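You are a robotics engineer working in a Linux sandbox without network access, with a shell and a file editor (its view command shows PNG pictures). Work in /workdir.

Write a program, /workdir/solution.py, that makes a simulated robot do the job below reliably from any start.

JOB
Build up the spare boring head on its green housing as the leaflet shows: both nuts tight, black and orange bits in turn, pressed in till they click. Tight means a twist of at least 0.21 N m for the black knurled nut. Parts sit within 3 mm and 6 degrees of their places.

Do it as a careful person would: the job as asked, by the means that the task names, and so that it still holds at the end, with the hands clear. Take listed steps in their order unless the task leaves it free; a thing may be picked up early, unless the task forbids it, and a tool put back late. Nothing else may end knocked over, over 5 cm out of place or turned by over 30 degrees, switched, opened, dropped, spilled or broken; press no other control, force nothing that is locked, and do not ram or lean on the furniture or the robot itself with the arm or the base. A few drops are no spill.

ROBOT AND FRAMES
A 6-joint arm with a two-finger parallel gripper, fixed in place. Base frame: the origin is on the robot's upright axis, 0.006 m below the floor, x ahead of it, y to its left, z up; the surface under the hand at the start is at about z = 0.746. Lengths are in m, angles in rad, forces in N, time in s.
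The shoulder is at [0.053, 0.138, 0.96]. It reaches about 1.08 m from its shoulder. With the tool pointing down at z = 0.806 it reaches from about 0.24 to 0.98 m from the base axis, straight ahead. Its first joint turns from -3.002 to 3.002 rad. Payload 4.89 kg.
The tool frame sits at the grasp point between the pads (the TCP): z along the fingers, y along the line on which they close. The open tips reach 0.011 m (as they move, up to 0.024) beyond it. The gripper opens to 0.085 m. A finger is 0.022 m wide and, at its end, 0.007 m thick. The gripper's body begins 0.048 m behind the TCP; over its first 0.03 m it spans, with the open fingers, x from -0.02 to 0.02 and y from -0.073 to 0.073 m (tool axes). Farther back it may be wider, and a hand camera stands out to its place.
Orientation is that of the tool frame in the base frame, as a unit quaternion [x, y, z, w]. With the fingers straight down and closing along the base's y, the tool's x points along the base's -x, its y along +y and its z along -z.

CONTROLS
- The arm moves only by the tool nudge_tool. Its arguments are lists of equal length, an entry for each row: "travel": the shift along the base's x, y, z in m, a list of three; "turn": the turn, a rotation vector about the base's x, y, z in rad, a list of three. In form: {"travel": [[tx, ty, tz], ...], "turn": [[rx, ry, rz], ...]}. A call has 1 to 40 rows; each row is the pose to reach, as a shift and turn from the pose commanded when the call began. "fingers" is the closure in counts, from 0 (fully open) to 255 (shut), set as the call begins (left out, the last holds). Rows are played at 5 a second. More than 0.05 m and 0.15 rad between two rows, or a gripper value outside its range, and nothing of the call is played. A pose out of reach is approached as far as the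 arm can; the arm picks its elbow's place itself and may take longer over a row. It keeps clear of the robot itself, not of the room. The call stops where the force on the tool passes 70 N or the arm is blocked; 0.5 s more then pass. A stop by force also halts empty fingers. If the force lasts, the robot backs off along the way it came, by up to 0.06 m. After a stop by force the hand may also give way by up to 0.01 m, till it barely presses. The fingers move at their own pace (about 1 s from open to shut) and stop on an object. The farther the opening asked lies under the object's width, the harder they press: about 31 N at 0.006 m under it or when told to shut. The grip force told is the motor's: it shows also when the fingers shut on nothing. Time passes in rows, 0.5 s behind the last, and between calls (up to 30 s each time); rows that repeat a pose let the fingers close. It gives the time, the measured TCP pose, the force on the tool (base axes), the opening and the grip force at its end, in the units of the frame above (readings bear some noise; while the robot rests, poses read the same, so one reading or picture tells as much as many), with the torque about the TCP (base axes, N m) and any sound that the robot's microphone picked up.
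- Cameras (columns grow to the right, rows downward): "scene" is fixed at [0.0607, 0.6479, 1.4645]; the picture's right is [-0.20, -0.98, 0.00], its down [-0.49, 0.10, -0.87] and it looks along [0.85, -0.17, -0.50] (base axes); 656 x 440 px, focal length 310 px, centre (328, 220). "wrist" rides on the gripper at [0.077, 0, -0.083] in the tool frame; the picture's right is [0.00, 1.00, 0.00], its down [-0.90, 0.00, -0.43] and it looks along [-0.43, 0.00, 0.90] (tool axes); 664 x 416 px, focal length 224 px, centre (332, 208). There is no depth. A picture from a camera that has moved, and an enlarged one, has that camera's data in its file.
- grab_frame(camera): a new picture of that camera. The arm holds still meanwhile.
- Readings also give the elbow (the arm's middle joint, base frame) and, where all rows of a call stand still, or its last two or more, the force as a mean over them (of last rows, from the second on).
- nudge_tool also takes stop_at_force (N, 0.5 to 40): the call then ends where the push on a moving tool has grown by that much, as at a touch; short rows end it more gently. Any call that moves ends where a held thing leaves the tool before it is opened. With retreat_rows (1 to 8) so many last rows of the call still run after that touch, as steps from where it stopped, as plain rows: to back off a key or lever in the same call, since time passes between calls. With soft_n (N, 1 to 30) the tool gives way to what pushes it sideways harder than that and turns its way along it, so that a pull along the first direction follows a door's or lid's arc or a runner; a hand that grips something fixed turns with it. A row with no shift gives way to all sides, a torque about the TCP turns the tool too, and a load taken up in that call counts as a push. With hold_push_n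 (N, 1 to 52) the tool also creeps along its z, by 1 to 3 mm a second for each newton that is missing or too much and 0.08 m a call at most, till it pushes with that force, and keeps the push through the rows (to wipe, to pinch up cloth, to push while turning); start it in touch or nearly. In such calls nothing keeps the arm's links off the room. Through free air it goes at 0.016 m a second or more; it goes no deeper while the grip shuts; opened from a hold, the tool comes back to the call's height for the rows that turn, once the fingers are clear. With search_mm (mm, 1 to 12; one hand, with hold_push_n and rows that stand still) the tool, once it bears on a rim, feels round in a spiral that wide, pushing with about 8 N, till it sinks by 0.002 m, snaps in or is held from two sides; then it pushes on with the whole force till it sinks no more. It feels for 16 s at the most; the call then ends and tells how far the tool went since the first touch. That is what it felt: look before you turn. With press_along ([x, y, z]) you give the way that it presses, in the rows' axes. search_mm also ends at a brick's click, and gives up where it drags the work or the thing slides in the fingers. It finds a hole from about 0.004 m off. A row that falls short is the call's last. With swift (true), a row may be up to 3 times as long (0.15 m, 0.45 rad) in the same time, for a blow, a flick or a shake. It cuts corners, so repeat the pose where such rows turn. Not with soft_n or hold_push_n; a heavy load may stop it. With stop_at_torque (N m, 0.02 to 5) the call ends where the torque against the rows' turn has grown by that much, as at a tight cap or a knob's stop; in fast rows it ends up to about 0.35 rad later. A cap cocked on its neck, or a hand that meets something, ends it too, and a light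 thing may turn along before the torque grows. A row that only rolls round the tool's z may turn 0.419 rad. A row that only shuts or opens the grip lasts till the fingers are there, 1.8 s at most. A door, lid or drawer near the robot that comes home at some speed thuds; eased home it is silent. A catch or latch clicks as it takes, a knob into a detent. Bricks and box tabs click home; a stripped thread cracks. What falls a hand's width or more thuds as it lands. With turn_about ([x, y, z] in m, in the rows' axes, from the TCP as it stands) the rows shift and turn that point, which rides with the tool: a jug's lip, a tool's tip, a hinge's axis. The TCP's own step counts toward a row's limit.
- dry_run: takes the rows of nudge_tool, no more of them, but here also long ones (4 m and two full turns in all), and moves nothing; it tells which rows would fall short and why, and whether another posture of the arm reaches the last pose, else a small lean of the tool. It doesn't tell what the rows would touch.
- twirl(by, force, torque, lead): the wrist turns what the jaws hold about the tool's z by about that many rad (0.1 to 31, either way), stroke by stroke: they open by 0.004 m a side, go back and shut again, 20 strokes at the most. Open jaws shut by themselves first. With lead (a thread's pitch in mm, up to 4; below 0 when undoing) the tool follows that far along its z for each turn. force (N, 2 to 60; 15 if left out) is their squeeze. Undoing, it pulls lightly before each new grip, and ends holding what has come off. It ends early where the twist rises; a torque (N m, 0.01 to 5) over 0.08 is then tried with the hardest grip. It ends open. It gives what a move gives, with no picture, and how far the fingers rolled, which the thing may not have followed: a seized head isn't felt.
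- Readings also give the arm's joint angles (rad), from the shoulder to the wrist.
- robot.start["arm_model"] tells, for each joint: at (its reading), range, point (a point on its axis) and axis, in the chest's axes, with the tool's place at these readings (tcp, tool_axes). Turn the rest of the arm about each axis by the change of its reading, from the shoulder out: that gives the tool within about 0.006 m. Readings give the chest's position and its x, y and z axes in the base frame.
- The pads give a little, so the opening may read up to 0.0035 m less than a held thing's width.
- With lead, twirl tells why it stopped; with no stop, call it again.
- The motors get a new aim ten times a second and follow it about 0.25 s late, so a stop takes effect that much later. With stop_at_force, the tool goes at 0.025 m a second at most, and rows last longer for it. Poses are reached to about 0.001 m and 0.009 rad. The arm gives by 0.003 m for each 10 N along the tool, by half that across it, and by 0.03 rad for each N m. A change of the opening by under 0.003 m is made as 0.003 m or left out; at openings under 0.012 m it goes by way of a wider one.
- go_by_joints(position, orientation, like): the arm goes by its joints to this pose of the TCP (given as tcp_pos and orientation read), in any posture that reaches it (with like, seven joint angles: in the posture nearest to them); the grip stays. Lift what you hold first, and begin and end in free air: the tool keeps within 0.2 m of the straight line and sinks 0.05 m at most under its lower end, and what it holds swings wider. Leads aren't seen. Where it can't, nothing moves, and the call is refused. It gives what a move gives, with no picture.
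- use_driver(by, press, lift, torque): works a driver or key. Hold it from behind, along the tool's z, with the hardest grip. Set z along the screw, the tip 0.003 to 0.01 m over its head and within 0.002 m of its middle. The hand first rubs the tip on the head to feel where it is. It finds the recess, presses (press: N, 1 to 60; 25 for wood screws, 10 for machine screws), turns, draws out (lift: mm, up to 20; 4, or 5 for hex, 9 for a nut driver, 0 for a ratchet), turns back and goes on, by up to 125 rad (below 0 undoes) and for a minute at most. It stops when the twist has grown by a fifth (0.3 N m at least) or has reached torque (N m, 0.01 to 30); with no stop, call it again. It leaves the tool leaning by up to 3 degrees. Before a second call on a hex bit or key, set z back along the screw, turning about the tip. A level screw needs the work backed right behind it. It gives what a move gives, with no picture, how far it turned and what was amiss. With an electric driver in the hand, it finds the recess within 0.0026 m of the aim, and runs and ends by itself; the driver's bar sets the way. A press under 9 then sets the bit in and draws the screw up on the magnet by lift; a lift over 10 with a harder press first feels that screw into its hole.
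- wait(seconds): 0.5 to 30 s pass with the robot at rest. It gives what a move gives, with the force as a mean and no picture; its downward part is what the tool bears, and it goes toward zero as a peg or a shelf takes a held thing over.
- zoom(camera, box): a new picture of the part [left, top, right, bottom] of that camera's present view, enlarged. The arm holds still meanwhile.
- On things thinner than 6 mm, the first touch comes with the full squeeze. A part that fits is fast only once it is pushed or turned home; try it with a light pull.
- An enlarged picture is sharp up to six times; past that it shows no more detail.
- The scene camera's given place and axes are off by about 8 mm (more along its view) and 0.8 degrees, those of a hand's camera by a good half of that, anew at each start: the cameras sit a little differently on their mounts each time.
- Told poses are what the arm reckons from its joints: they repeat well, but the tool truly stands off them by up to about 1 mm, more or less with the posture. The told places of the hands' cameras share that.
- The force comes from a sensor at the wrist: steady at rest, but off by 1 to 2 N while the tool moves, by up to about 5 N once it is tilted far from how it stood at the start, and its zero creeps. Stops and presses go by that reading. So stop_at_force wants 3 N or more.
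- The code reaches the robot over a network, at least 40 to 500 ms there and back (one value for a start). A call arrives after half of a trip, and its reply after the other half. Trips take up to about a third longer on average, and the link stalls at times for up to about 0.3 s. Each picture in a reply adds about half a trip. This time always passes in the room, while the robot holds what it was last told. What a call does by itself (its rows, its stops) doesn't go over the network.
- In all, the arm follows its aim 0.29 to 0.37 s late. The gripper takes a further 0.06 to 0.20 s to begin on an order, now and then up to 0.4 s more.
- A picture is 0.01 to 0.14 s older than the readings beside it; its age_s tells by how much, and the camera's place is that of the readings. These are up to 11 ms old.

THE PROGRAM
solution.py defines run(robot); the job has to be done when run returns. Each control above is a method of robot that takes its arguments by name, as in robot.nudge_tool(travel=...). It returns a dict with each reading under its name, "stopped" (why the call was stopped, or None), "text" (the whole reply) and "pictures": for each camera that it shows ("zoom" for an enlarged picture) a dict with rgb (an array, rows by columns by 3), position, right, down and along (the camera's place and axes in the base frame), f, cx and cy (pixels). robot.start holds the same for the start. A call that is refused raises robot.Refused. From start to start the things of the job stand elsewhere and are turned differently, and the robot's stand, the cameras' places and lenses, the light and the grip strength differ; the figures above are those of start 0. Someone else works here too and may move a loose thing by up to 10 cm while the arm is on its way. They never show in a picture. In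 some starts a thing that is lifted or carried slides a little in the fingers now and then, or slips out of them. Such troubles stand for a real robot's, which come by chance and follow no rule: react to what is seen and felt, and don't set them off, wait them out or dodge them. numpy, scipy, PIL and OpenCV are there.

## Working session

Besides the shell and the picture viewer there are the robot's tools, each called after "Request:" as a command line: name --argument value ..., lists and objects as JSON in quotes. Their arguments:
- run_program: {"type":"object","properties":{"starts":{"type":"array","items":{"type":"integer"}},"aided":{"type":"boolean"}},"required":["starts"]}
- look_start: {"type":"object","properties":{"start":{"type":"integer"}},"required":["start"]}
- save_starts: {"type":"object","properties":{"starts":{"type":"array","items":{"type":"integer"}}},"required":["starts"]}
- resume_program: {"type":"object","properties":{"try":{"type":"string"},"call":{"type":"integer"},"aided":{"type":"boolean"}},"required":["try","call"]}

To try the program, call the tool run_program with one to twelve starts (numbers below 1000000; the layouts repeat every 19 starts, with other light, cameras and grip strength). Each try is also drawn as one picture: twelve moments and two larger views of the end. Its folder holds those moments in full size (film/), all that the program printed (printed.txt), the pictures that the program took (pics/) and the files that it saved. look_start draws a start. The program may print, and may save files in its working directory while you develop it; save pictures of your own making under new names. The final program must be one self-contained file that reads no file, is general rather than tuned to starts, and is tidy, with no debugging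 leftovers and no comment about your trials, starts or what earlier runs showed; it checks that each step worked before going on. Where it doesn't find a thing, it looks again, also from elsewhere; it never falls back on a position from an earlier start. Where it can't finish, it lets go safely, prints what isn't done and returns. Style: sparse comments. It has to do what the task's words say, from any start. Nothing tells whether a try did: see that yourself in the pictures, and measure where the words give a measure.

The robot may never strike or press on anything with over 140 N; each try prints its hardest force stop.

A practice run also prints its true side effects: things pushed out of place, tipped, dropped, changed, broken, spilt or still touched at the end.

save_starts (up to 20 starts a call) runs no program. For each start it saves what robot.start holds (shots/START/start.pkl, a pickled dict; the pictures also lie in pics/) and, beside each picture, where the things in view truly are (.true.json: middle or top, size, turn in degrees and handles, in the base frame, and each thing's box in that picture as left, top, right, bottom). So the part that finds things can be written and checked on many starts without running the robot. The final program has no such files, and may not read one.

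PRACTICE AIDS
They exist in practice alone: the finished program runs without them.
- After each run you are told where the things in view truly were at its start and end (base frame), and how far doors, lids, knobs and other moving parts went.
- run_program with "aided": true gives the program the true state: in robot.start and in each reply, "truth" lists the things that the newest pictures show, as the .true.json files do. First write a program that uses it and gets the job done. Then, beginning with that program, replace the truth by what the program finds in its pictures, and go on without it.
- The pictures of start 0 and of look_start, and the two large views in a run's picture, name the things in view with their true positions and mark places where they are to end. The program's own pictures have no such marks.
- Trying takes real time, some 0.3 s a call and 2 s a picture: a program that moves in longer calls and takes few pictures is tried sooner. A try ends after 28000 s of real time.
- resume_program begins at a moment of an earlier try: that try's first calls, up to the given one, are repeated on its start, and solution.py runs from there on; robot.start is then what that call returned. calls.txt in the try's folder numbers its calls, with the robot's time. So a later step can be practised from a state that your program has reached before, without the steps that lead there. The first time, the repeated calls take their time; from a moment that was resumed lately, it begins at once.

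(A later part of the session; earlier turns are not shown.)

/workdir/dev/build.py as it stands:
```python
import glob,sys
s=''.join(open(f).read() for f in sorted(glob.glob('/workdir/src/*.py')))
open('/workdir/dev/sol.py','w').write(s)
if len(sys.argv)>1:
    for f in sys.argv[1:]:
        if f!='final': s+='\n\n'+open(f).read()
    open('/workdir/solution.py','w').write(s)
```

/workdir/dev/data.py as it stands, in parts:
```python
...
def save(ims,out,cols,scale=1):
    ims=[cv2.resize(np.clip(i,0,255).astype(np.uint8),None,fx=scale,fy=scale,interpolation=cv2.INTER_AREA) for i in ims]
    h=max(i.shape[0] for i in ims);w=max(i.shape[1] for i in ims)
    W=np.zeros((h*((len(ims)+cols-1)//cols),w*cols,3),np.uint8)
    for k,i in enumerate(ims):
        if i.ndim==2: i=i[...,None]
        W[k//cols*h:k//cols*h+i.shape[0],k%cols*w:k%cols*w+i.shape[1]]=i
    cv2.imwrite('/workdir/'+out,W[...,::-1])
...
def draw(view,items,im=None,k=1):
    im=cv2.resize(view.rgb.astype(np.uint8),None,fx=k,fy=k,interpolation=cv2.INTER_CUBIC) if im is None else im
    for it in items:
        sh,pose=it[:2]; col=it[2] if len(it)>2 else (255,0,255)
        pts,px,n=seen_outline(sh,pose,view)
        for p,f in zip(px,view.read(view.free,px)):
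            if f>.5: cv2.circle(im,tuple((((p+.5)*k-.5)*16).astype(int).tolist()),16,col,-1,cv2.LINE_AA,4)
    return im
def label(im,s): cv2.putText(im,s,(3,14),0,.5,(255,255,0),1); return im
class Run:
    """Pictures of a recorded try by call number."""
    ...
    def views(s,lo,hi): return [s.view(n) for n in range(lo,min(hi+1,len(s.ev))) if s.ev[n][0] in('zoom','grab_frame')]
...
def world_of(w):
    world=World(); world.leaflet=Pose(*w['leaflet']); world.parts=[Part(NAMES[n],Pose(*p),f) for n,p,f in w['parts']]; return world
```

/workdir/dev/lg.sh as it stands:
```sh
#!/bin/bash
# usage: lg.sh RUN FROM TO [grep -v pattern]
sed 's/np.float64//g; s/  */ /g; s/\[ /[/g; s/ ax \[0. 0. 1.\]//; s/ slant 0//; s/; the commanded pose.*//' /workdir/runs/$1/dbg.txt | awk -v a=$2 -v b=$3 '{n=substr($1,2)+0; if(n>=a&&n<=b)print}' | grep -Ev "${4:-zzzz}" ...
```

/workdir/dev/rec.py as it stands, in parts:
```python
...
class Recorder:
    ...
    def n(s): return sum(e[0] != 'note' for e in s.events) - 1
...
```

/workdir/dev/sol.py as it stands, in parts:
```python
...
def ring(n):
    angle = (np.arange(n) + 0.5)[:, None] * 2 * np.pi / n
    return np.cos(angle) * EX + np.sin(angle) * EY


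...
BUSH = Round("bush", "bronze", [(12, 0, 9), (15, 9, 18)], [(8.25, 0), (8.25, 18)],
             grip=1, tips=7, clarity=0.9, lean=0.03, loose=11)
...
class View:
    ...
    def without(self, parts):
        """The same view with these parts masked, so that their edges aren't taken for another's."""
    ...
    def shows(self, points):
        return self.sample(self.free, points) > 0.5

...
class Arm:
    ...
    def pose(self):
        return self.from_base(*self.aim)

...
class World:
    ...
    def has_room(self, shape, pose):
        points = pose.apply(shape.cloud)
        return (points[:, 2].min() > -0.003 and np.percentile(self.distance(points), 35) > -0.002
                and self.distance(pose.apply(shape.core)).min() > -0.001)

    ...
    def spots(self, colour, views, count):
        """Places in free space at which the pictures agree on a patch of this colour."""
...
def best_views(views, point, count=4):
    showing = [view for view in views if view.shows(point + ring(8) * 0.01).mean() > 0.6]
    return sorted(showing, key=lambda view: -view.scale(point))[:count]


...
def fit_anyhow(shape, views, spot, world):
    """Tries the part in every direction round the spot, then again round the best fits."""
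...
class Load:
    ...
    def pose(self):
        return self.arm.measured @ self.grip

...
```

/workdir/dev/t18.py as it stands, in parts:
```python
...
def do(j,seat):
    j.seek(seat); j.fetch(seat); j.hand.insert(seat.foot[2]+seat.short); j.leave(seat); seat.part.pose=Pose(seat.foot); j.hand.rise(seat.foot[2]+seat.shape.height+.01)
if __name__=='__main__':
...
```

```bash
cd /workdir && sed -i 's/insert(seat.foot\[2\]+seat.short)/insert(seat.foot[2]+seat.short,.0025)/' dev/t18.py && time python3 dev/t18.py 2>&1 | tail -20; python3 dev/build.py dev/rec.py dev/trace.py dev/drop3.py
```

```text
0 11s sp sp sp sp(-291,83 t0 sl15 ln15 c18.0) sp(-369,94 t0 sl22 ln22 c18.0) co nu nu <31>110> bu <80>110> bu bu bu bu bl or bl or bl
1 7s sp <90>115> sp(-329,-135 t0 sl8 ln8 c18.0) sp(-94,124 t0 sl8 ln8 c18.0) sp(-287,-29 t0 sl8 ln8 c18.0) sp(-316,50 t0 sl30 ln30 c18.0) co <31>110> nu nu <66>112> bu bu bu bu bu bl or bl or bl
2 6s sp sp sp sp(-264,171 t0 sl30 ln30 c18.0) sp(-353,154 t0 sl38 ln38 c18.0) co nu(-334,39 t0 sl15 ln15 c18.0) nu nu(-427,-68 t0 sl15 ln15 c18.0) nu <57>124> bu bu <50>116> bu <85>114> bu bu bl or bl or bl
3 6s sp sp sp(-345,50 t0 sl8 ln8 c18.0) sp(-237,153 t0 sl15 ln15 c18.0) sp(-314,114 t0 sl15 ln15 c18.0) co <88>113> nu nu bu <61>115> bu <51>118> bu bu bu bl or bl or bl
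4 6s <36>114> sp sp sp sp sp co nu nu(-324,132 t0 sl15 ln15 c18.0) nu <52>118> bu bu bu bu bu bl or bl or bl
5 7s <44>110> sp sp sp sp sp co nu nu <57>111> bu bu bu bu bu bl or bl or bl
6 6s sp sp sp(-390,-7 t0 sl8 ln8 c18.0) sp(-330,65 t0 sl8 ln8 c18.0) sp(-244,162 t0 sl8 ln8 c18.0) co nu nu <51>129> bu bu <48>114> bu bu bu bl or bl or bl
7 8s sp sp <66>112> sp sp sp co <33>111> nu nu <48>126> bu <56>110> bu <81>111> bu bu bu bl or bl or bl
8 8s sp <51>117> sp sp sp sp co nu nu <47>100> bu <51>117> bu bu <31>109> bu bu(155,-63 t0 sl0 ln0 c3.9) bl or bl or bl
9 6s sp sp sp sp !!one spindle is missing co <51>118> nu nu <52>119> bu(293,-173 t0 sl8 ln8 c15.1) bu <58>111> bu bu bu bu bl or bl or bl
10 6s <32>110> sp sp sp sp sp(-297,122 t0 sl15 ln15 c18.0) co nu nu <35>91> bu bu <25>103> bu bu bu bl or bl or bl
11 7s sp sp <45>112> sp sp sp co nu(-371,76 t0 sl8 ln8 c18.0) nu nu(-312,165 t0 sl15 ln15 c18.0) nu bu bu <85>114> bu bu bu bl or bl or bl
12 6s <57>111> sp(-313,-168 t0 sl15 ln15 c18.0) sp(-379,-110 t0 sl8 ln8 c18.0) sp sp sp co nu nu bu <25>103> bu <41>120> bu bu <31>110> bu(347,101 t0 sl8 ln8 c18.0) bu bl or bl or bl
13 8s <25>103> sp sp sp sp sp co <41>120> nu nu bu bu bu bu bu bl or bl or bl
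14 8s sp sp sp sp sp co nu nu <58>112> bu <67>112> bu <89>114> bu bu bu bl or bl or bl
15 7s sp sp sp sp !!one spindle is missing co nu nu(-101,148 t0 sl8 ln8 c18.0) nu <52>99> bu <60>114> bu bu bu bu bl or bl or bl
real	1m53.642s
user	3m22.568s
sys	0m5.737s
```

Request:
run_program --starts '[8,2,3,4,11,12]' --aided true

```text
start 8: the program ran to its end; ended at 2070 s after 1204 calls; force stops 0; side effects: head bush on the floor; picture: runs/026_start8/film.png
truly, at the start (base frame, m): geared spindle middle [0.653, 0.57, 0.774], turned -72.0 degrees; geared spindle middle [0.483, 0.354, 0.774], turned -31.0 degrees; geared spindle middle [0.595, 0.499, 0.774], turned -92.0 degrees; geared spindle middle [0.574, 0.158, 0.774], turned -73.0 degrees; geared spindle middle [0.655, 0.462, 0.774], turned 167.0 degrees; head cover middle [0.512, 0.183, 0.76], turned -95.0 degrees; bronze bush middle [0.443, -0.046, 0.748], turned 95.0 degrees; bronze bush middle [0.565, 0.022, 0.748], turned 67.0 degrees; bronze bush middle [0.773, 0.001, 0.748], turned 79.0 degrees; bronze bush middle [0.725, -0.164, 0.748], turned 130.0 degrees; bronze bush middle [0.441, 0.111, 0.748], turned 122.0 degrees; black knurled nut middle [0.716, 0.133, 0.747], turned 58.0 degrees; black knurled nut middle [0.746, 0.254, 0.747], turned 170.0 degrees; black boring bit middle [0.507, -0.027, 0.781], turned -95.0 degrees; orange boring bit middle [0.651, -0.04, 0.781], turned -95.0 degrees; black boring bit middle [0.555, -0.031, 0.781], turned -95.0 degrees
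truly, at the end (base frame, m): geared spindle middle [0.645, 0.204, 0.794], turned -102.0 degrees; geared spindle middle [0.636, 0.108, 0.794], turned -72.0 degrees; geared spindle middle [0.639, 0.14, 0.794], turned -131.0 degrees; geared spindle middle [0.648, 0.236, 0.794], turned -17.0 degrees; geared spindle middle [0.641, 0.172, 0.794], turned 137.0 degrees; head cover middle [0.642, 0.172, 0.796], turned -95.0 degrees; bronze bush middle [0.639, 0.14, 0.808], turned 91.0 degrees; bronze bush middle [0.648, 0.236, 0.807], turned 100.0 degrees; bronze bush middle [0.645, 0.204, 0.801], turned 153.0 degrees; bronze bush middle [0.642, 0.172, 0.809], turned 177.0 degrees; black knurled nut middle [0.632, 0.06, 0.809], turned -103.0 degrees; black knurled nut middle [0.652, 0.283, 0.809], turned 167.0 degrees; black boring bit middle [0.507, -0.027, 0.781], turned -95.0 degrees; orange boring bit middle [0.651, -0.04, 0.781], turned -95.0 degrees; black boring bit middle [0.555, -0.031, 0.781], turned -95.0 degrees; orange boring bit middle [0.699, -0.044, 0.781], turned -95.0 degrees
Trying again: the spindle isn't properly in the fingers.
Trying again: the nut isn't properly in the fingers.
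Trying again: the bush isn't properly in the fingers.
Trying again: the bush didn't go in.
Stopping: one bush is missing.
Not fitted: 4 x bush, 3 x black bit, 2 x orange bit
/workdir/runs/026_start8 calls 1204 time 2070.1 cpu 243

start 2: the program ran to its end; ended at 1539 s after 895 calls; force stops 0; side effects: none; picture: runs/026_start2/film.png
truly, at the start (base frame, m): geared spindle middle [0.806, 0.336, 0.784], turned -139.0 degrees; geared spindle middle [0.864, 0.67, 0.784], turned 103.0 degrees; geared spindle middle [0.878, 0.58, 0.784], turned 146.0 degrees; geared spindle middle [0.641, 0.374, 0.784], turned -122.0 degrees; geared spindle middle [0.806, 0.464, 0.784], turned 135.0 degrees; head cover middle [0.568, 0.327, 0.77], turned -92.0 degrees; bronze bush middle [0.601, 0.062, 0.758], turned -102.0 degrees; bronze bush middle [0.788, 0.199, 0.758], turned 147.0 degrees; bronze bush middle [0.745, -0.008, 0.758], turned -155.0 degrees; bronze bush middle [0.52, 0.037, 0.758], turned 163.0 degrees; bronze bush middle [0.823, 0.025, 0.758], turned -78.0 degrees; black knurled nut middle [0.749, 0.654, 0.757], turned -36.0 degrees; black boring bit middle [0.575, 0.116, 0.791], turned -92.0 degrees; orange boring bit middle [0.719, 0.112, 0.791], turned -92.0 degrees; black boring bit middle [0.623, 0.115, 0.791], turned -92.0 degrees; orange boring bit middle [0.767, 0.11, 0.791], turned -92.0 degrees
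truly, at the end (base frame, m): geared spindle middle [0.697, 0.29, 0.804], turned 172.0 degrees; geared spindle middle [0.7, 0.386, 0.804], turned 70.0 degrees; geared spindle middle [0.699, 0.355, 0.804], turned -134.0 degrees; geared spindle middle [0.696, 0.259, 0.804], turned -136.0 degrees; geared spindle middle [0.698, 0.323, 0.804], turned 125.0 degrees; head cover middle [0.698, 0.323, 0.806], turned -92.0 degrees; bronze bush middle [0.699, 0.355, 0.811], turned -72.0 degrees; bronze bush middle [0.696, 0.259, 0.811], turned 158.0 degrees; bronze bush middle [0.698, 0.323, 0.811], turned -66.0 degrees; bronze bush middle [0.7, 0.387, 0.811], turned -146.0 degrees; bronze bush middle [0.697, 0.291, 0.811], turned -52.0 degrees; black knurled nut middle [0.702, 0.434, 0.819], turned -61.0 degrees; black knurled nut middle [0.694, 0.211, 0.819], turned -152.0 degrees; black boring bit middle [0.7, 0.387, 0.858], turned -73.0 degrees; orange boring bit middle [0.699, 0.355, 0.858], turned -43.0 degrees; black boring bit middle [0.698, 0.323, 0.858], turned -72.0 degrees
Trying again: the spindle isn't properly in the fingers.
Trying again: the bush isn't properly in the fingers.
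The boring head is built up.
/workdir/runs/026_start2 calls 895 time 1539.1 cpu 66

start 3: the program ran to its end; ended at 1486 s after 799 calls; force stops 0; side effects: none; picture: runs/026_start3/film.png
truly, at the start (base frame, m): geared spindle middle [0.793, 0.626, 0.771], turned 91.0 degrees; geared spindle middle [0.825, 0.307, 0.771], turned 111.0 degrees; geared spindle middle [0.727, 0.653, 0.771], turned 100.0 degrees; geared spindle middle [0.837, 0.552, 0.771], turned -45.0 degrees; geared spindle middle [0.757, 0.216, 0.771], turned -134.0 degrees; head cover middle [0.571, 0.296, 0.757], turned -86.0 degrees; bronze bush middle [0.641, 0.161, 0.746], turned 173.0 degrees; bronze bush middle [0.853, -0.012, 0.746], turned 97.0 degrees; bronze bush middle [0.674, -0.014, 0.746], turned -20.0 degrees; bronze bush middle [0.796, 0.356, 0.746], turned 87.0 degrees; bronze bush middle [0.837, 0.219, 0.746], turned 32.0 degrees; black knurled nut middle [0.542, 0.617, 0.745], turned -108.0 degrees; black knurled nut middle [0.614, 0.66, 0.745], turned -164.0 degrees; black boring bit middle [0.6, 0.087, 0.778], turned -86.0 degrees; orange boring bit middle [0.744, 0.097, 0.778], turned -86.0 degrees; black boring bit middle [0.648, 0.091, 0.778], turned -86.0 degrees
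truly, at the end (base frame, m): geared spindle middle [0.699, 0.337, 0.791], turned 137.0 degrees; geared spindle middle [0.705, 0.241, 0.791], turned 102.0 degrees; geared spindle middle [0.703, 0.273, 0.791], turned 11.0 degrees; geared spindle middle [0.701, 0.305, 0.791], turned -127.0 degrees; geared spindle middle [0.697, 0.369, 0.791], turned -87.0 degrees; head cover middle [0.701, 0.305, 0.793], turned -86.0 degrees; bronze bush middle [0.697, 0.369, 0.798], turned -112.0 degrees; bronze bush middle [0.701, 0.305, 0.798], turned 122.0 degrees; bronze bush middle [0.699, 0.337, 0.798], turned 26.0 degrees; bronze bush middle [0.705, 0.241, 0.798], turned 127.0 degrees; bronze bush middle [0.703, 0.273, 0.798], turned 37.0 degrees; black knurled nut middle [0.709, 0.193, 0.807], turned -85.0 degrees; black knurled nut middle [0.693, 0.417, 0.807], turned 173.0 degrees; black boring bit middle [0.697, 0.369, 0.846], turned -67.0 degrees; orange boring bit middle [0.699, 0.337, 0.846], turned -37.0 degrees; black boring bit middle [0.701, 0.305, 0.846], turned -67.0 degrees
Trying again: the nut isn't properly in the fingers.
The boring head is built up.
/workdir/runs/026_start3 calls 799 time 1485.8 cpu 33

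start 4: the program ran to its end; ended at 1963 s after 1293 calls; force stops 0; side effects: none; picture: runs/026_start4/film.png
truly, at the start (base frame, m): geared spindle middle [0.793, 0.417, 0.769], turned 53.0 degrees; geared spindle middle [0.484, 0.468, 0.769], turned -11.0 degrees; geared spindle middle [0.586, 0.651, 0.769], turned -111.0 degrees; geared spindle middle [0.714, 0.61, 0.769], turned 156.0 degrees; geared spindle middle [0.641, 0.591, 0.769], turned 2.0 degrees; head cover middle [0.536, 0.304, 0.755], turned -92.0 degrees; bronze bush middle [0.794, 0.091, 0.743], turned 1.0 degrees; bronze bush middle [0.742, -0.031, 0.743], turned 53.0 degrees; bronze bush middle [0.608, 0.27, 0.743], turned -36.0 degrees; bronze bush middle [0.794, 0.252, 0.743], turned 46.0 degrees; bronze bush middle [0.737, 0.274, 0.743], turned -124.0 degrees; black knurled nut middle [0.811, 0.616, 0.742], turned -2.0 degrees; black knurled nut middle [0.81, 0.327, 0.742], turned 132.0 degrees; black boring bit middle [0.541, 0.094, 0.776], turned -92.0 degrees; orange boring bit middle [0.685, 0.087, 0.776], turned -92.0 degrees; black boring bit middle [0.589, 0.091, 0.776], turned -92.0 degrees
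truly, at the end (base frame, m): geared spindle middle [0.666, 0.298, 0.789], turned 51.0 degrees; geared spindle middle [0.663, 0.235, 0.789], turned -40.0 degrees; geared spindle middle [0.669, 0.362, 0.789], turned 56.0 degrees; geared spindle middle [0.667, 0.33, 0.789], turned 95.0 degrees; geared spindle middle [0.665, 0.266, 0.789], turned -169.0 degrees; head cover middle [0.666, 0.299, 0.791], turned -93.0 degrees; bronze bush middle [0.667, 0.331, 0.796], turned 28.0 degrees; bronze bush middle [0.669, 0.363, 0.796], turned 147.0 degrees; bronze bush middle [0.665, 0.267, 0.796], turned -55.0 degrees; bronze bush middle [0.666, 0.299, 0.796], turned 51.0 degrees; bronze bush middle [0.663, 0.235, 0.796], turned -32.0 degrees; black knurled nut middle [0.661, 0.186, 0.804], turned -55.0 degrees; black knurled nut middle [0.671, 0.41, 0.804], turned 148.0 degrees; black boring bit middle [0.602, 0.517, 0.776], turned -71.0 degrees; orange boring bit middle [0.685, 0.087, 0.776], turned -92.0 degrees; black boring bit middle [0.589, 0.091, 0.776], turned -92.0 degrees
Trying again: the spindle isn't properly in the fingers.
Trying again: the spindle isn't properly in the fingers.
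Trying again: the spindle isn't properly in the fingers.
Trying again: the spindle isn't properly in the fingers.
Trying again: the nut isn't properly in the fingers.
Trying again: the nut isn't properly in the fingers.
Trying again: the bush isn't properly in the fingers.
Trying again: the bush isn't properly in the fingers.
Trying again: the black bit isn't properly in the fingers.
Stopping: there is no place to set the black bit down.
Not fitted: 3 x black bit, 2 x orange bit
/workdir/runs/026_start4 calls 1293 time 1963.3 cpu 124

start 11: the program ran to its end; ended at 2022 s after 1382 calls; force stops 0; side effects: none; picture: runs/026_start11/film.png
truly, at the start (base frame, m): geared spindle middle [0.604, 0.335, 0.778], turned -28.0 degrees; geared spindle middle [0.588, 0.159, 0.778], turned 22.0 degrees; geared spindle middle [0.471, 0.633, 0.778], turned -159.0 degrees; geared spindle middle [0.521, 0.546, 0.778], turned -166.0 degrees; geared spindle middle [0.798, 0.171, 0.778], turned -162.0 degrees; head cover middle [0.521, 0.258, 0.764], turned -90.0 degrees; bronze bush middle [0.651, -0.035, 0.752], turned -68.0 degrees; bronze bush middle [0.588, 0.244, 0.752], turned -164.0 degrees; bronze bush middle [0.911, 0.002, 0.752], turned 19.0 degrees; bronze bush middle [0.806, 0.076, 0.752], turned -116.0 degrees; bronze bush middle [0.536, -0.008, 0.752], turned -66.0 degrees; black knurled nut middle [0.726, 0.629, 0.752], turned 154.0 degrees; black boring bit middle [0.535, 0.048, 0.785], turned -90.0 degrees; orange boring bit middle [0.679, 0.048, 0.785], turned -90.0 degrees; black boring bit middle [0.583, 0.048, 0.785], turned -90.0 degrees; orange boring bit middle [0.727, 0.048, 0.785], turned -90.0 degrees
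truly, at the end (base frame, m): geared spindle middle [0.651, 0.322, 0.798], turned -74.0 degrees; geared spindle middle [0.651, 0.194, 0.798], turned 43.0 degrees; geared spindle middle [0.651, 0.258, 0.798], turned 177.0 degrees; geared spindle middle [0.651, 0.227, 0.798], turned 173.0 degrees; geared spindle middle [0.65, 0.29, 0.798], turned -158.0 degrees; head cover middle [0.651, 0.258, 0.8], turned -90.0 degrees; bronze bush middle [0.651, 0.258, 0.805], turned -33.0 degrees; bronze bush middle [0.651, 0.322, 0.805], turned -59.0 degrees; bronze bush middle [0.651, 0.226, 0.805], turned 127.0 degrees; bronze bush middle [0.65, 0.29, 0.805], turned -37.0 degrees; bronze bush middle [0.651, 0.194, 0.805], turned 40.0 degrees; black knurled nut middle [0.65, 0.37, 0.814], turned -12.0 degrees; black knurled nut middle [0.651, 0.146, 0.814], turned 2.0 degrees; black boring bit middle [0.651, 0.194, 0.852], turned -74.0 degrees; orange boring bit middle [0.65, 0.29, 0.852], turned -57.0 degrees; black boring bit middle [0.651, 0.322, 0.852], turned -71.0 degrees
Trying again: the spindle isn't properly in the fingers.
Trying again: the nut isn't properly in the fingers.
Trying again: the bush isn't properly in the fingers.
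Trying again: the bush isn't properly in the fingers.
Trying again: the black bit isn't properly in the fingers.
Trying again: the orange bit isn't properly in the fingers.
The boring head is built up.
/workdir/runs/026_start11 calls 1382 time 2021.6 cpu 184

start 12: the program ran to its end; ended at 2995 s after 1485 calls; force stops 0; side effects: none; picture: runs/026_start12/film.png
truly, at the start (base frame, m): geared spindle middle [0.174, 0.621, 0.776], turned 153.0 degrees; geared spindle middle [0.087, 0.304, 0.776], turned -157.0 degrees; geared spindle middle [0.439, 0.482, 0.776], turned 120.0 degrees; geared spindle middle [0.156, 0.25, 0.776], turned -119.0 degrees; geared spindle middle [0.548, 0.58, 0.776], turned 170.0 degrees; head cover middle [0.467, 0.304, 0.762], turned 3.0 degrees; bronze bush middle [0.685, 0.608, 0.75], turned 121.0 degrees; bronze bush middle [0.664, 0.261, 0.75], turned -11.0 degrees; bronze bush middle [0.561, 0.239, 0.75], turned -170.0 degrees; bronze bush middle [0.801, 0.552, 0.75], turned -111.0 degrees; bronze bush middle [0.55, 0.525, 0.75], turned -39.0 degrees; black knurled nut middle [0.117, 0.533, 0.749], turned 62.0 degrees; black knurled nut middle [0.436, 0.543, 0.749], turned -10.0 degrees; black boring bit middle [0.676, 0.33, 0.783], turned 3.0 degrees; orange boring bit middle [0.668, 0.473, 0.783], turned 3.0 degrees; black boring bit middle [0.674, 0.378, 0.783], turned 3.0 degrees
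truly, at the end (base frame, m): geared spindle middle [0.461, 0.434, 0.796], turned 141.0 degrees; geared spindle middle [0.493, 0.436, 0.796], turned -95.0 degrees; geared spindle middle [0.396, 0.43, 0.796], turned 56.0 degrees; geared spindle middle [0.524, 0.437, 0.796], turned -138.0 degrees; geared spindle middle [0.428, 0.432, 0.796], turned -171.0 degrees; head cover middle [0.461, 0.434, 0.798], turned 3.0 degrees; bronze bush middle [0.492, 0.435, 0.802], turned 45.0 degrees; bronze bush middle [0.428, 0.432, 0.802], turned -34.0 degrees; bronze bush middle [0.396, 0.43, 0.802], turned -132.0 degrees; bronze bush middle [0.524, 0.437, 0.802], turned -113.0 degrees; bronze bush middle [0.461, 0.434, 0.802], turned -29.0 degrees; black knurled nut middle [0.572, 0.44, 0.811], turned 99.0 degrees; black knurled nut middle [0.348, 0.428, 0.811], turned 117.0 degrees; black boring bit middle [0.396, 0.43, 0.85], turned 169.0 degrees; orange boring bit middle [0.492, 0.436, 0.85], turned -42.0 degrees; black boring bit middle [0.461, 0.434, 0.85], turned 44.0 degrees
Trying again: the spindle isn't properly in the fingers.
Trying again: the cover isn't properly in the fingers.
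Trying again: the nut isn't properly in the fingers.
Trying again: the nut isn't properly in the fingers.
Trying again: the bush isn't properly in the fingers.
Trying again: the bush isn't properly in the fingers.
Trying again: the bush isn't properly in the fingers.
Trying again: the bush isn't properly in the fingers.
Trying again: the bush isn't properly in the fingers.
Trying again: the black bit isn't properly in the fingers.
Trying again: the orange bit isn't properly in the fingers.
The boring head is built up.
/workdir/runs/026_start12 calls 1485 time 2994.6 cpu 174
```

```bash
cd /workdir; n=$(grep -n "DROPPING black" runs/026_start4/dbg.txt | head -1 | sed 's/.*\[\([0-9]*\) [0-9]*s\].*/\1/'); echo $n; bash dev/lg.sh 026_start4 1180 1400
```

```text
1227
[1186 1774s] ease_home [(96.8), (96.8), (100.9), (100.6), (88.5), (86.7), (111.0), (111.1), (95.0)]
[1200 1796s] ease_home [(94.0), (94.0), (101.1), (101.2), (88.6), (88.6), (111.2), (111.4), (94.8)]
[1210 1809s] heights [-0.4 0. -0. ] [-0.4 0. 0. ] [-0.5 -0.1 0.1] [-0.4 0. -0. ] [-0.6 -0.2 0. ] [0.63 0.67 0.72 0.7 0.71]
[1210 1809s] > pick black bit ([210.1 -115.6 5. ])
[1215 1816s] confirm ([210.5 -115.7 5. ]) [0.71 1.01]
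[1219 1820s] settle ([210.5 -115.7 113.7] yaw 100) [0. -0.6 1.6]
[1224 1827s] > leave_edge black bit [209.9 -115.8 5. ]
[1224 1827s] take 1.01 [210.5 -115.7 5. ] ([210.5 -115.7 54.3] yaw 100) clear 7.6 w 0.0155 grip [0. -0. 49.5] lean 0
[1227 1831s] DROPPING black bit ([-13.8 -21.8 106.4] ax [0.007 0.002 1. ])
[1230 1836s] > recover MISHAP the black bit isn't properly in the fingers ([-13.5 -17.9 154.5] yaw 116) 0.0065
[1236 1842s] likeness 0.15 0.21 973
[1240 1846s] settle ([-214.9 -74.1 78.5] yaw 135) [-0. -0.1 17.4]
[1242 1849s] lower 6 left 28.2 [-211.8 -77.2 33.2] [-1. 0.1 1.6]
[1245 1851s] likeness 0.19 0.27 973
[1249 1872s] lower 6 left 28.4 [-212.4 -78.8 33.4] [-0.9 0.5 1. ]
[1252 1874s] likeness 0.17 0.27 973
[1256 1895s] lower 6 left 28.2 [-215.8 -76. 33.2] [-1. -0.2 0.8]
[1259 1897s] likeness 0.17 0.27 973 SLID [-0.1 -0.1 8.7] 0.0
[1266 1904s] likeness 0.28 0.28 973
[1270 1908s] settle ([-214.9 -74.2 87.2] yaw 135) [0.3 -0.1 0. ]
[1272 1911s] lower 6 left 19.6 [-214.8 -73.9 24.6] [-0.9 0.4 1.2]
[1275 1913s] likeness 0.28 0.28 973
[1279 1934s] lower 6 left 19.7 [-215.7 -75.4 24.7] [-0.5 0.6 1.6]
[1282 1936s] likeness 0.28 0.28 973
[1283 1951s] STOPPED stopped in row 2: it sank and bears again, or is held from two sides
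[1286 1954s] lower 6 left 2.2 [-218.7 -70.5 7.2] [-1.2 0.2 1.2]
[1288 1957s] park ([-218.7 -70.5 7.2] ax [0.008 -0.02 1. ])
```

```bash
cd /workdir && grep -n "DROPPING" runs/026_start8/dbg.txt | cut -c1-150; bash dev/lg.sh 026_start8 520 1204 "settle|leave_edge"
```

```text
8:[94 114s] DROPPING spindle ([ 48.3 -25.   83.2] ax [-0.002  0.002  1.   ])
78:[390 710s] DROPPING nut ([105.2   6.7 108. ] ax [0.002 0.004 1.   ])
118:[581 1144s] DROPPING bush ([-64.6   0.1 109.9] ax [0.003 0.004 1.   ])
[521 907s] take 0.45 [54.9 129.8 0. ] ([54.9 129.8 27.8] yaw 180) clear 18.0 w 0.0279 grip [-0.5 -0. 27.5] lean 0
[527 914s] likeness 0.77 0.77 690
[533 922s] lower 6 left 7.7 [112. -0. 69.7] [0.3 0.4 0.2]
[538 1085s] STOPPED the twist at the wrist rose to the torque asked for
[543 1093s] bears_twist True [(-0.01, 2.648), (-0.03, 2.642), (0.0, 0.908), (0.0, 0.913), (-0.01, 0.913), (-0.03, 0.911), (0.3, 0.913), (-0.01, 0.922)]
[561 1114s] heights [0. -0.3 -0.6] [-0.1 -0.1 -0.7] [0.93 0.91]
[561 1114s] > pick bush ([234.7 -178.6 0. ])
[566 1122s] confirm ([234.5 -178.1 0. ]) [1.09 0.58]
[578 1139s] take 0.58 [234.5 -178.1 0. ] ([234.5 -178.1 30.6] yaw 100) clear 18.0 w 0.0299 grip [0.4 -0. 30.7] lean 0
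[581 1144s] DROPPING bush ([-64.6 0.1 109.9] ax [0.003 0.004 1. ])
[584 1149s] > recover MISHAP the bush isn't properly in the fingers ([-67.8 -0.2 140.7] yaw 150) 0.0
[595 1164s] heights None None None None None [0.02 0.08 0.08 0.07 0.09]
[607 1175s] take_stock missing {'bush': 1}
[647 1214s] take_stock missing {'bush': 1}
[659 1244s] inspect bush [-0.5309 0.1126 0.0262] 0.28 nothing {'bush': 1}
[671 1263s] inspect bush [-0.5305 0.0712 0.02 ] 0.28 nothing {'bush': 1}
[683 1283s] inspect bush [-0.5251 0.0622 0.0365] 0.3 nothing {'bush': 1}
[683 1283s] > pick bush ([327.3 113.2 0. ])
[688 1298s] confirm ([327. 113.3 0. ]) [1.08 0.49]
[700 1315s] take 0.49 [327. 113.3 0. ] ([327. 113.3 30.6] yaw 130) clear 18.0 w 0.0296 grip [0. -0. 30.7] lean 0
[705 1321s] likeness 0.84 0.84 760
[711 1329s] lower 6 left 34.8 [-63.7 -0.3 87.8] [0.1 0.4 -0.2]
[714 1332s] likeness 0.80 0.81 760
[715 1336s] STOPPED stopped in row 2: it sank and bears again, or is held from two sides
[718 1340s] lower 6 left 29.3 [-65. 1.3 82.3] [0.3 -0.7 -0.2]
[721 1343s] likeness 0.80 0.80 760
[725 1365s] lower 6 left 23.6 [-62.6 -1.6 76.6] [0.2 1. 1.2]
[728 1367s] likeness 0.44 0.76 760 SLID [-0.6 0. -1.8] -2.3
[728 1367s] > recover MISHAP the bush didn't go in ([-62.1 -1.3 107.3] yaw 150 slant 1) 0.0292
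[731 1372s] HEARD thud
[735 1376s] likeness 0.75 0.75 760
[741 1384s] lower 4 left 3.9 [19.9 130.2 0.9] [-0.1 0.1 0.2]
[743 1388s] park ([19.9 130.2 0.9] ax [-0.006 0.003 1. ])
[754 1402s] heights None None None None None [0.08 0.08 0.09 0.07 0.07]
[766 1413s] take_stock missing {'bush': 1}
[806 1452s] take_stock missing {'bush': 1}
[818 1483s] inspect bush [-0.5247 0.0049 0.026 ] 0.27 nothing {'bush': 1}
[830 1504s] inspect bush [-0.5329 0.1145 0.0238] 0.27 nothing {'bush': 1}
[842 1525s] inspect bush [-0.5119 -0.0064 0.0483] 0.17 nothing {'bush': 1}
[842 1525s] > pick bush ([158. 146.3 0. ])
[847 1538s] confirm ([158.1 146.1 0. ]) [1.08 0.5 ]
[856 1551s] take 0.5 [158.1 146.1 0. ] ([158.1 146.1 30.6] yaw 160) clear 18.0 w 0.0289 grip [0.1 -0. 29.9] lean 0
[862 1559s] likeness 0.82 0.82 717
[868 1569s] lower 6 left 5.0 [-64.4 0.2 58. ] [0.8 -0.5 -1.4]
[870 1572s] > pick bush ([19.9 130.2 0.9] ax [-0.006 0.003 1. ])
[877 1580s] confirm ([19.6 130.5 0. ]) [1.08 0.47]
[886 1593s] take 0.47 [19.6 130.5 0. ] ([19.6 130.5 30.6] yaw 170) clear 18.0 w 0.0296 grip [0.2 0. 30.5] lean 0
[892 1600s] likeness 0.81 0.81 763
[898 1610s] lower 6 left 2.1 [-32.4 0.5 55.1] [0.2 -0.1 0.4]
[900 1613s] > pick bush ([78. -194.4 0. ])
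[907 1621s] confirm ([77.9 -194. 0. ]) [1.08 0.54]
[919 1638s] take 0.54 [77.9 -194. 0. ] ([77.9 -194. 30.6] yaw 110) clear 7.1 w 0.0292 grip [0.5 -0. 30.7] lean 0
[924 1643s] likeness 0.63 0.63 833
[930 1653s] lower 6 left 7.4 [-0.4 0.2 60.4] [-0.8 1. -0.6]
[932 1656s] > pick bush ([155.6 -63.1 0. ])
[939 1664s] confirm ([155.3 -63.4 0. ]) [1.08 0.49]
[948 1678s] take 0.49 [155.3 -63.4 0. ] ([155.3 -63.4 30.6] yaw 140) clear 3.6 w 0.0296 grip [0.3 -0. 30.3] lean 0
[954 1685s] likeness 0.67 0.67 767
[960 1694s] lower 6 left 7.5 [31.5 0.2 60.5] [0.6 0.1 -1. ]
[971 1710s] heights [-0.3 0.4 5.4] [-0.3 0.3 -0.5] [0.1 0.5 7.1] [-0.1 0.2 7.2] None [0.7 0.61 0.7 0.76 0.08]
[1011 1748s] take_stock missing {'bush': 1}
[1023 1782s] inspect bush [-0.5328 0.1144 0.0238] 0.29 nothing {'bush': 1}
[1035 1802s] inspect bush [-0.4935 0.0762 0.0763] 0.2 nothing {'bush': 1}
[1047 1823s] inspect bush [-0.4578 0.064 0.0918] 0.15 nothing {'bush': 1}
[1087 1867s] take_stock missing {'bush': 1}
[1099 1895s] inspect bush [-0.49 0.0723 0.0787] 0.22 nothing {'bush': 1}
[1111 1915s] inspect bush [-0.5294 0.0729 0.023 ] 0.26 nothing {'bush': 1}
[1123 1937s] inspect bush [-0.4733 0.0659 0.101 ] 0.1 nothing {'bush': 1}
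[1163 1981s] take_stock missing {'bush': 1}
[1175 2014s] inspect bush [-0.506 -0.0401 0.0641] 0.27 nothing {'bush': 1}
[1187 2036s] inspect bush [-0.5186 -0.1081 0.0487] 0.27 nothing {'bush': 1}
[1199 2057s] inspect bush [-0.5141 -0.0406 0.0449] 0.27 nothing {'bush': 1}
```

```bash
cd /workdir && cat > dev/t41.py <<'E'
from data import *
R=Run('/workdir/runs/026_start8')
vs=R.views(585,610)+R.views(700,760)
print([v.n for v in vs])
ims=[label(cv2.resize(v.rgb.astype(np.uint8),(498,312)),str(v.n)) for v in vs][:12]
R=Run('/workdir/runs/026_start4')
vs=R.views(1220,1246)
ims+=[label(cv2.resize(v.rgb.astype(np.uint8),(498,312)),str(v.n)) for v in vs][:3]
save(ims,'a.png',3)
E
cd dev && python3 t41.py; cd ..; grep -h "MISHAP" runs/0{16,19,20}_*/dbg.txt | cut -c1-170
```

```text
[591, 595, 599, 603, 607, 705, 714, 721, 728, 735, 750, 754, 758]
[286 393s] > recover MISHAP the nut isn't properly in the fingers ([-153.5   97.9  111.1] yaw 140 slant 0) 0.0
[361 669s] > recover MISHAP the nut isn't properly in the fingers ([ 41.3  69.8 136. ] yaw 120 slant 0) 0.0
[630 1251s] > recover MISHAP the bush isn't properly in the fingers ([ 33.8  10.5 137.8] yaw 164 slant 0) 0.0
[463 860s] > recover MISHAP the bush isn't properly in the fingers ([260.7 -52.7 138.7] yaw 170 slant 0) 0.0
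[601 1038s] > recover MISHAP the bush isn't properly in the fingers ([216.  150.4 113.7] yaw 150 slant 0) 0.0
[181 206s] > recover MISHAP the spindle isn't properly in the fingers ([-375.8 -177.9  152.5] yaw 70 slant 0) 0.0
[596 1131s] > recover MISHAP the bush isn't properly in the fingers ([293.3  -1.3 122.6] yaw 130 slant 0) 0.0
[838 1478s] > recover MISHAP the black bit isn't properly in the fingers ([ 210.  -116.7  132.4] yaw 100 slant 0) 0.0
[182 207s] > recover MISHAP the spindle isn't properly in the fingers ([-97.4  84.4 152.1] yaw 30 slant 0) 0.0
[538 1016s] > recover MISHAP the bush isn't properly in the fingers ([ 180.2 -168.1  114. ] yaw 110 slant 0) 0.0
[193 257s] > recover MISHAP the spindle isn't properly in the fingers ([-360.7  -62.5  161. ] yaw -150 slant 0) 0.0
[762 1334s] > recover MISHAP the black bit isn't properly in the fingers ([210.1 -67.3 170. ] yaw 120 slant 0) 0.0
[454 901s] > recover MISHAP the bush isn't properly in the fingers ([318.2  -8.4 139.1] yaw 120 slant 0) 0.0
[374 635s] > recover MISHAP the nut isn't properly in the fingers ([ 19.9 130.4 135.6] yaw 90 slant 0) 0.0
[414 681s] > recover MISHAP the hand can't get at the nut ([ 15.7  86.  105.7] yaw 60 slant 0) 0.0391
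[454 727s] > recover MISHAP the hand can't get at the nut ([ 15.5  85.8 105.5] yaw 60 slant 0) 0.0395
[494 773s] > recover MISHAP the hand can't get at the nut ([ 15.7  85.9 105.5] yaw 60 slant 0) 0.0395
[534 818s] > recover MISHAP the hand can't get at the nut ([ 15.6  85.8 105.5] yaw 60 slant 0) 0.0395
[574 862s] > recover MISHAP the hand can't get at the nut ([ 15.7  85.9 105.7] yaw 60 slant 0) 0.0391
[614 906s] > recover MISHAP the hand can't get at the nut ([ 15.8  85.8 105.5] yaw 60 slant 0) 0.0395
[654 952s] > recover MISHAP the hand can't get at the nut ([ 15.8  85.6 105.7] yaw 60 slant 0) 0.0391
[694 998s] > recover MISHAP the hand can't get at the nut ([ 15.9  86.  105.5] yaw 60 slant 0) 0.0401
[734 1043s] > recover MISHAP the hand can't get at the nut ([ 15.7  85.8 105.7] yaw 60 slant 0) 0.0388
[774 1088s] > recover MISHAP the hand can't get at the nut ([ 15.7  85.8 105.7] yaw 60 slant 0) 0.0391
[814 1132s] > recover MISHAP the hand can't get at the nut ([ 15.8  85.9 105.7] yaw 60 slant 0) 0.0391
[854 1176s] > recover MISHAP the hand can't get at the nut ([ 15.7  85.8 105.7] yaw 60 slant 0) 0.0391
[894 1221s] > recover MISHAP the hand can't get at the nut ([ 15.6  85.7 105.5] yaw 60 slant 0) 0.0401
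[934 1267s] > recover MISHAP the hand can't get at the nut ([ 15.9  85.9 105.5] yaw 60 slant 0) 0.0395
[974 1311s] > recover MISHAP the hand can't get at the nut ([ 15.6  86.  105.7] yaw 60 slant 0) 0.0388
[1014 1358s] > recover MISHAP the hand can't get at the nut ([ 15.7  85.8 105.7] yaw 60 slant 0) 0.0391
[1054 1403s] > recover MISHAP the hand can't get at the nut ([ 15.7  85.6 105.7] yaw 60 slant 0) 0.0391
[1094 1447s] > recover MISHAP the hand can't get at the nut ([ 15.6  85.8 105.7] yaw 60 slant 0) 0.0391
[483 872s] > recover MISHAP the bush isn't properly in the fingers ([256.9 -15.7 116.3] yaw 140 slant 0) 0.0
[786 1244s] > recover MISHAP the black bit isn't properly in the fingers ([209.7 -20.6 163.7] yaw 130 slant 0) 0.0
[214 284s] > recover MISHAP the spindle isn't properly in the fingers ([-72.8   3.1 161.7] yaw 31 slant 0) 0.0
[431 781s] > recover MISHAP the nut isn't properly in the fingers ([-310.1    9.8  136.2] yaw 130 slant 0) 0.0
```

View /workdir/a.png

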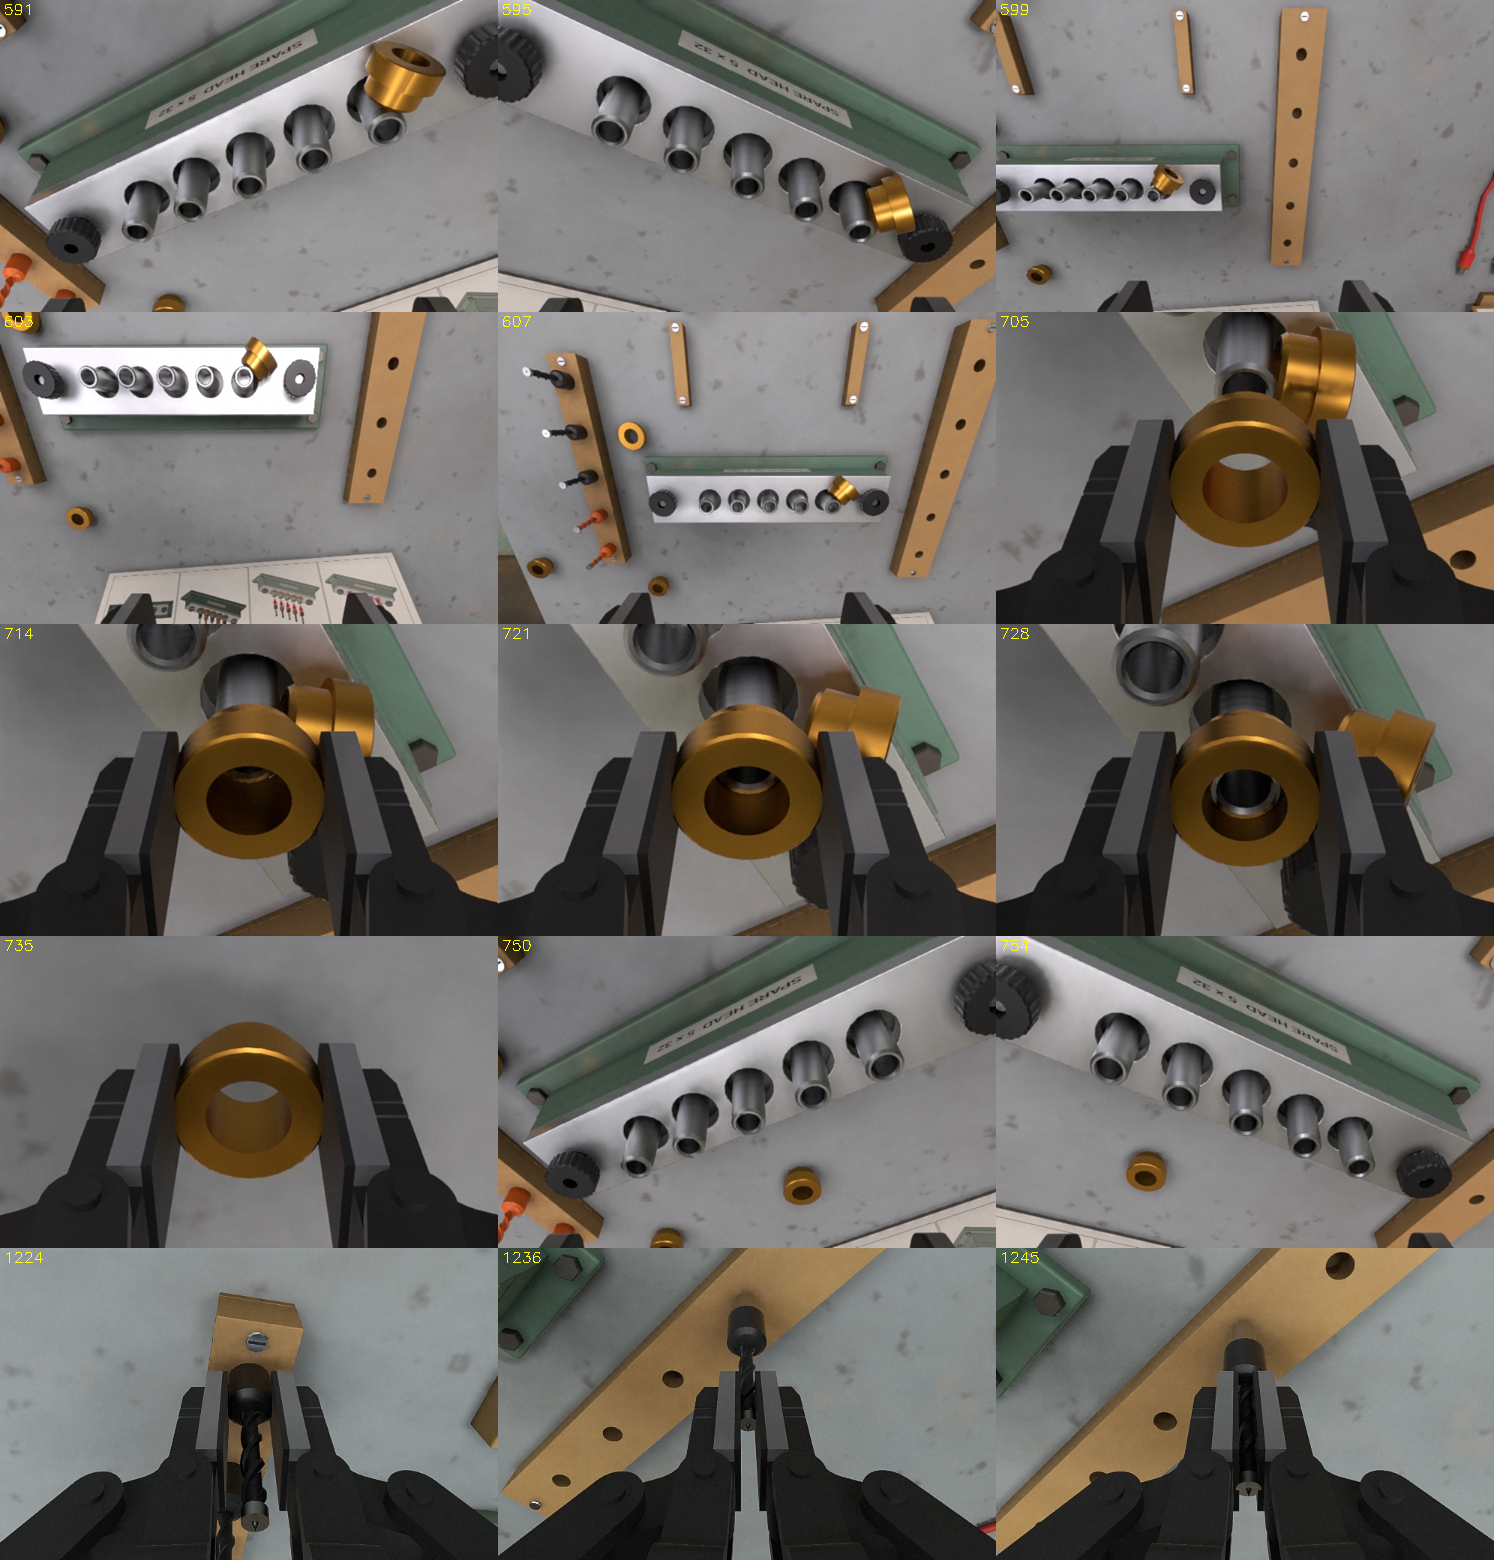

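```bash
cd /workdir && cat > dev/t42.py <<'E'
from data import *
R=Run('/workdir/runs/026_start8')
w=world_of([n[2] for n in R.notes if n[1]=='world' and n[0]<=607][-1])
views=R.views(596,607)
print([(p.shape.name,np.round(p.pose.p*1000),p.fitted) for p in w.parts])
sp=w.spots('bronze',views,10); print(sp*1000)
masked=[v.without(w.parts) for v in views]
for s in list(sp[:3])+[np.array([-.08,-.013,.07])]:
    near=best_views(masked,s,3); print(s,len(near),[v.shows(s+ring(8)*.01).mean() for v in masked])
    if near:
        sc,p=fit_anyhow(BUSH,near,s,w); print(sc,p.p*1000,p.R[:,2],w.has_room(BUSH,p))
sc,p=fit_anyhow(BUSH,masked,s,w); print(sc,p.p*1000,p.R[:,2],w.has_room(BUSH,p))
sc,p=fit_anyhow(BUSH,views,s,w); print(sc,p.p*1000,p.R[:,2],w.has_room(BUSH,p))
save([draw(v,[(BUSH,p)])*(0.5+0.5*v.free[...,None]) for v in masked],'a.png',2)
E
cd dev && python3 t42.py
```

```text
[('black bit', array([ 210., -116.,    5.]), False), ('black bit', array([210., -68.,   5.]), False), ('black bit', array([210., -20.,   5.]), False), ('orange bit', array([210.,  28.,   5.]), False), ('orange bit', array([210.,  76.,   5.]), False), ('bush', array([156., -63.,   0.]), False), ('bush', array([158., 146.,   0.]), False), ('bush', array([  78., -194.,    0.]), False), ('bush', array([327., 113.,   0.]), False), ('spindle', array([64., -0., 20.]), True), ('spindle', array([32., -0., 20.]), True), ('spindle', array([-0., -0., 20.]), True), ('spindle', array([-32.,  -0.,  20.]), True), ('spindle', array([-64.,   0.,  20.]), True), ('cover', array([-0.,  0., 52.]), True), ('nut', array([-112.,   -0.,   61.]), True), ('nut', array([112.,  -0.,  61.]), True)]
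[[-76. -13.  95.]
 [  8. -33.  14.]]
[-0.076 -0.013  0.095] 1 [np.float64(0.0), np.float64(0.75), np.float64(0.5)]
0.6392287068585195 [-80.91765406   7.08741013 120.49248698] [ 0.78845854 -0.61494909  0.01306694] True
[ 0.008 -0.033  0.014] 3 [np.float64(1.0), np.float64(0.75), np.float64(1.0)]
0.0992167323621935 [10.52964379 -9.31418364 49.69828939] [ 0.00944162 -0.98779403  0.15547929] True
[-0.08  -0.013  0.07 ] 2 [np.float64(0.25), np.float64(0.75), np.float64(0.75)]
0.6018396275730503 [-67.61579979 -16.92011123  71.92367084] [-0.71647455  0.68272142 -0.14337253] True
0.5666163748817835 [-81.6865925   -6.90093871  77.77363826] [ 0.52670148 -0.47586474 -0.70437085] True
0.4989679019928503 [-70.15054964  -5.56423068  75.48663446] [-0.65167081 -0.75846324  0.0076598 ] True
```

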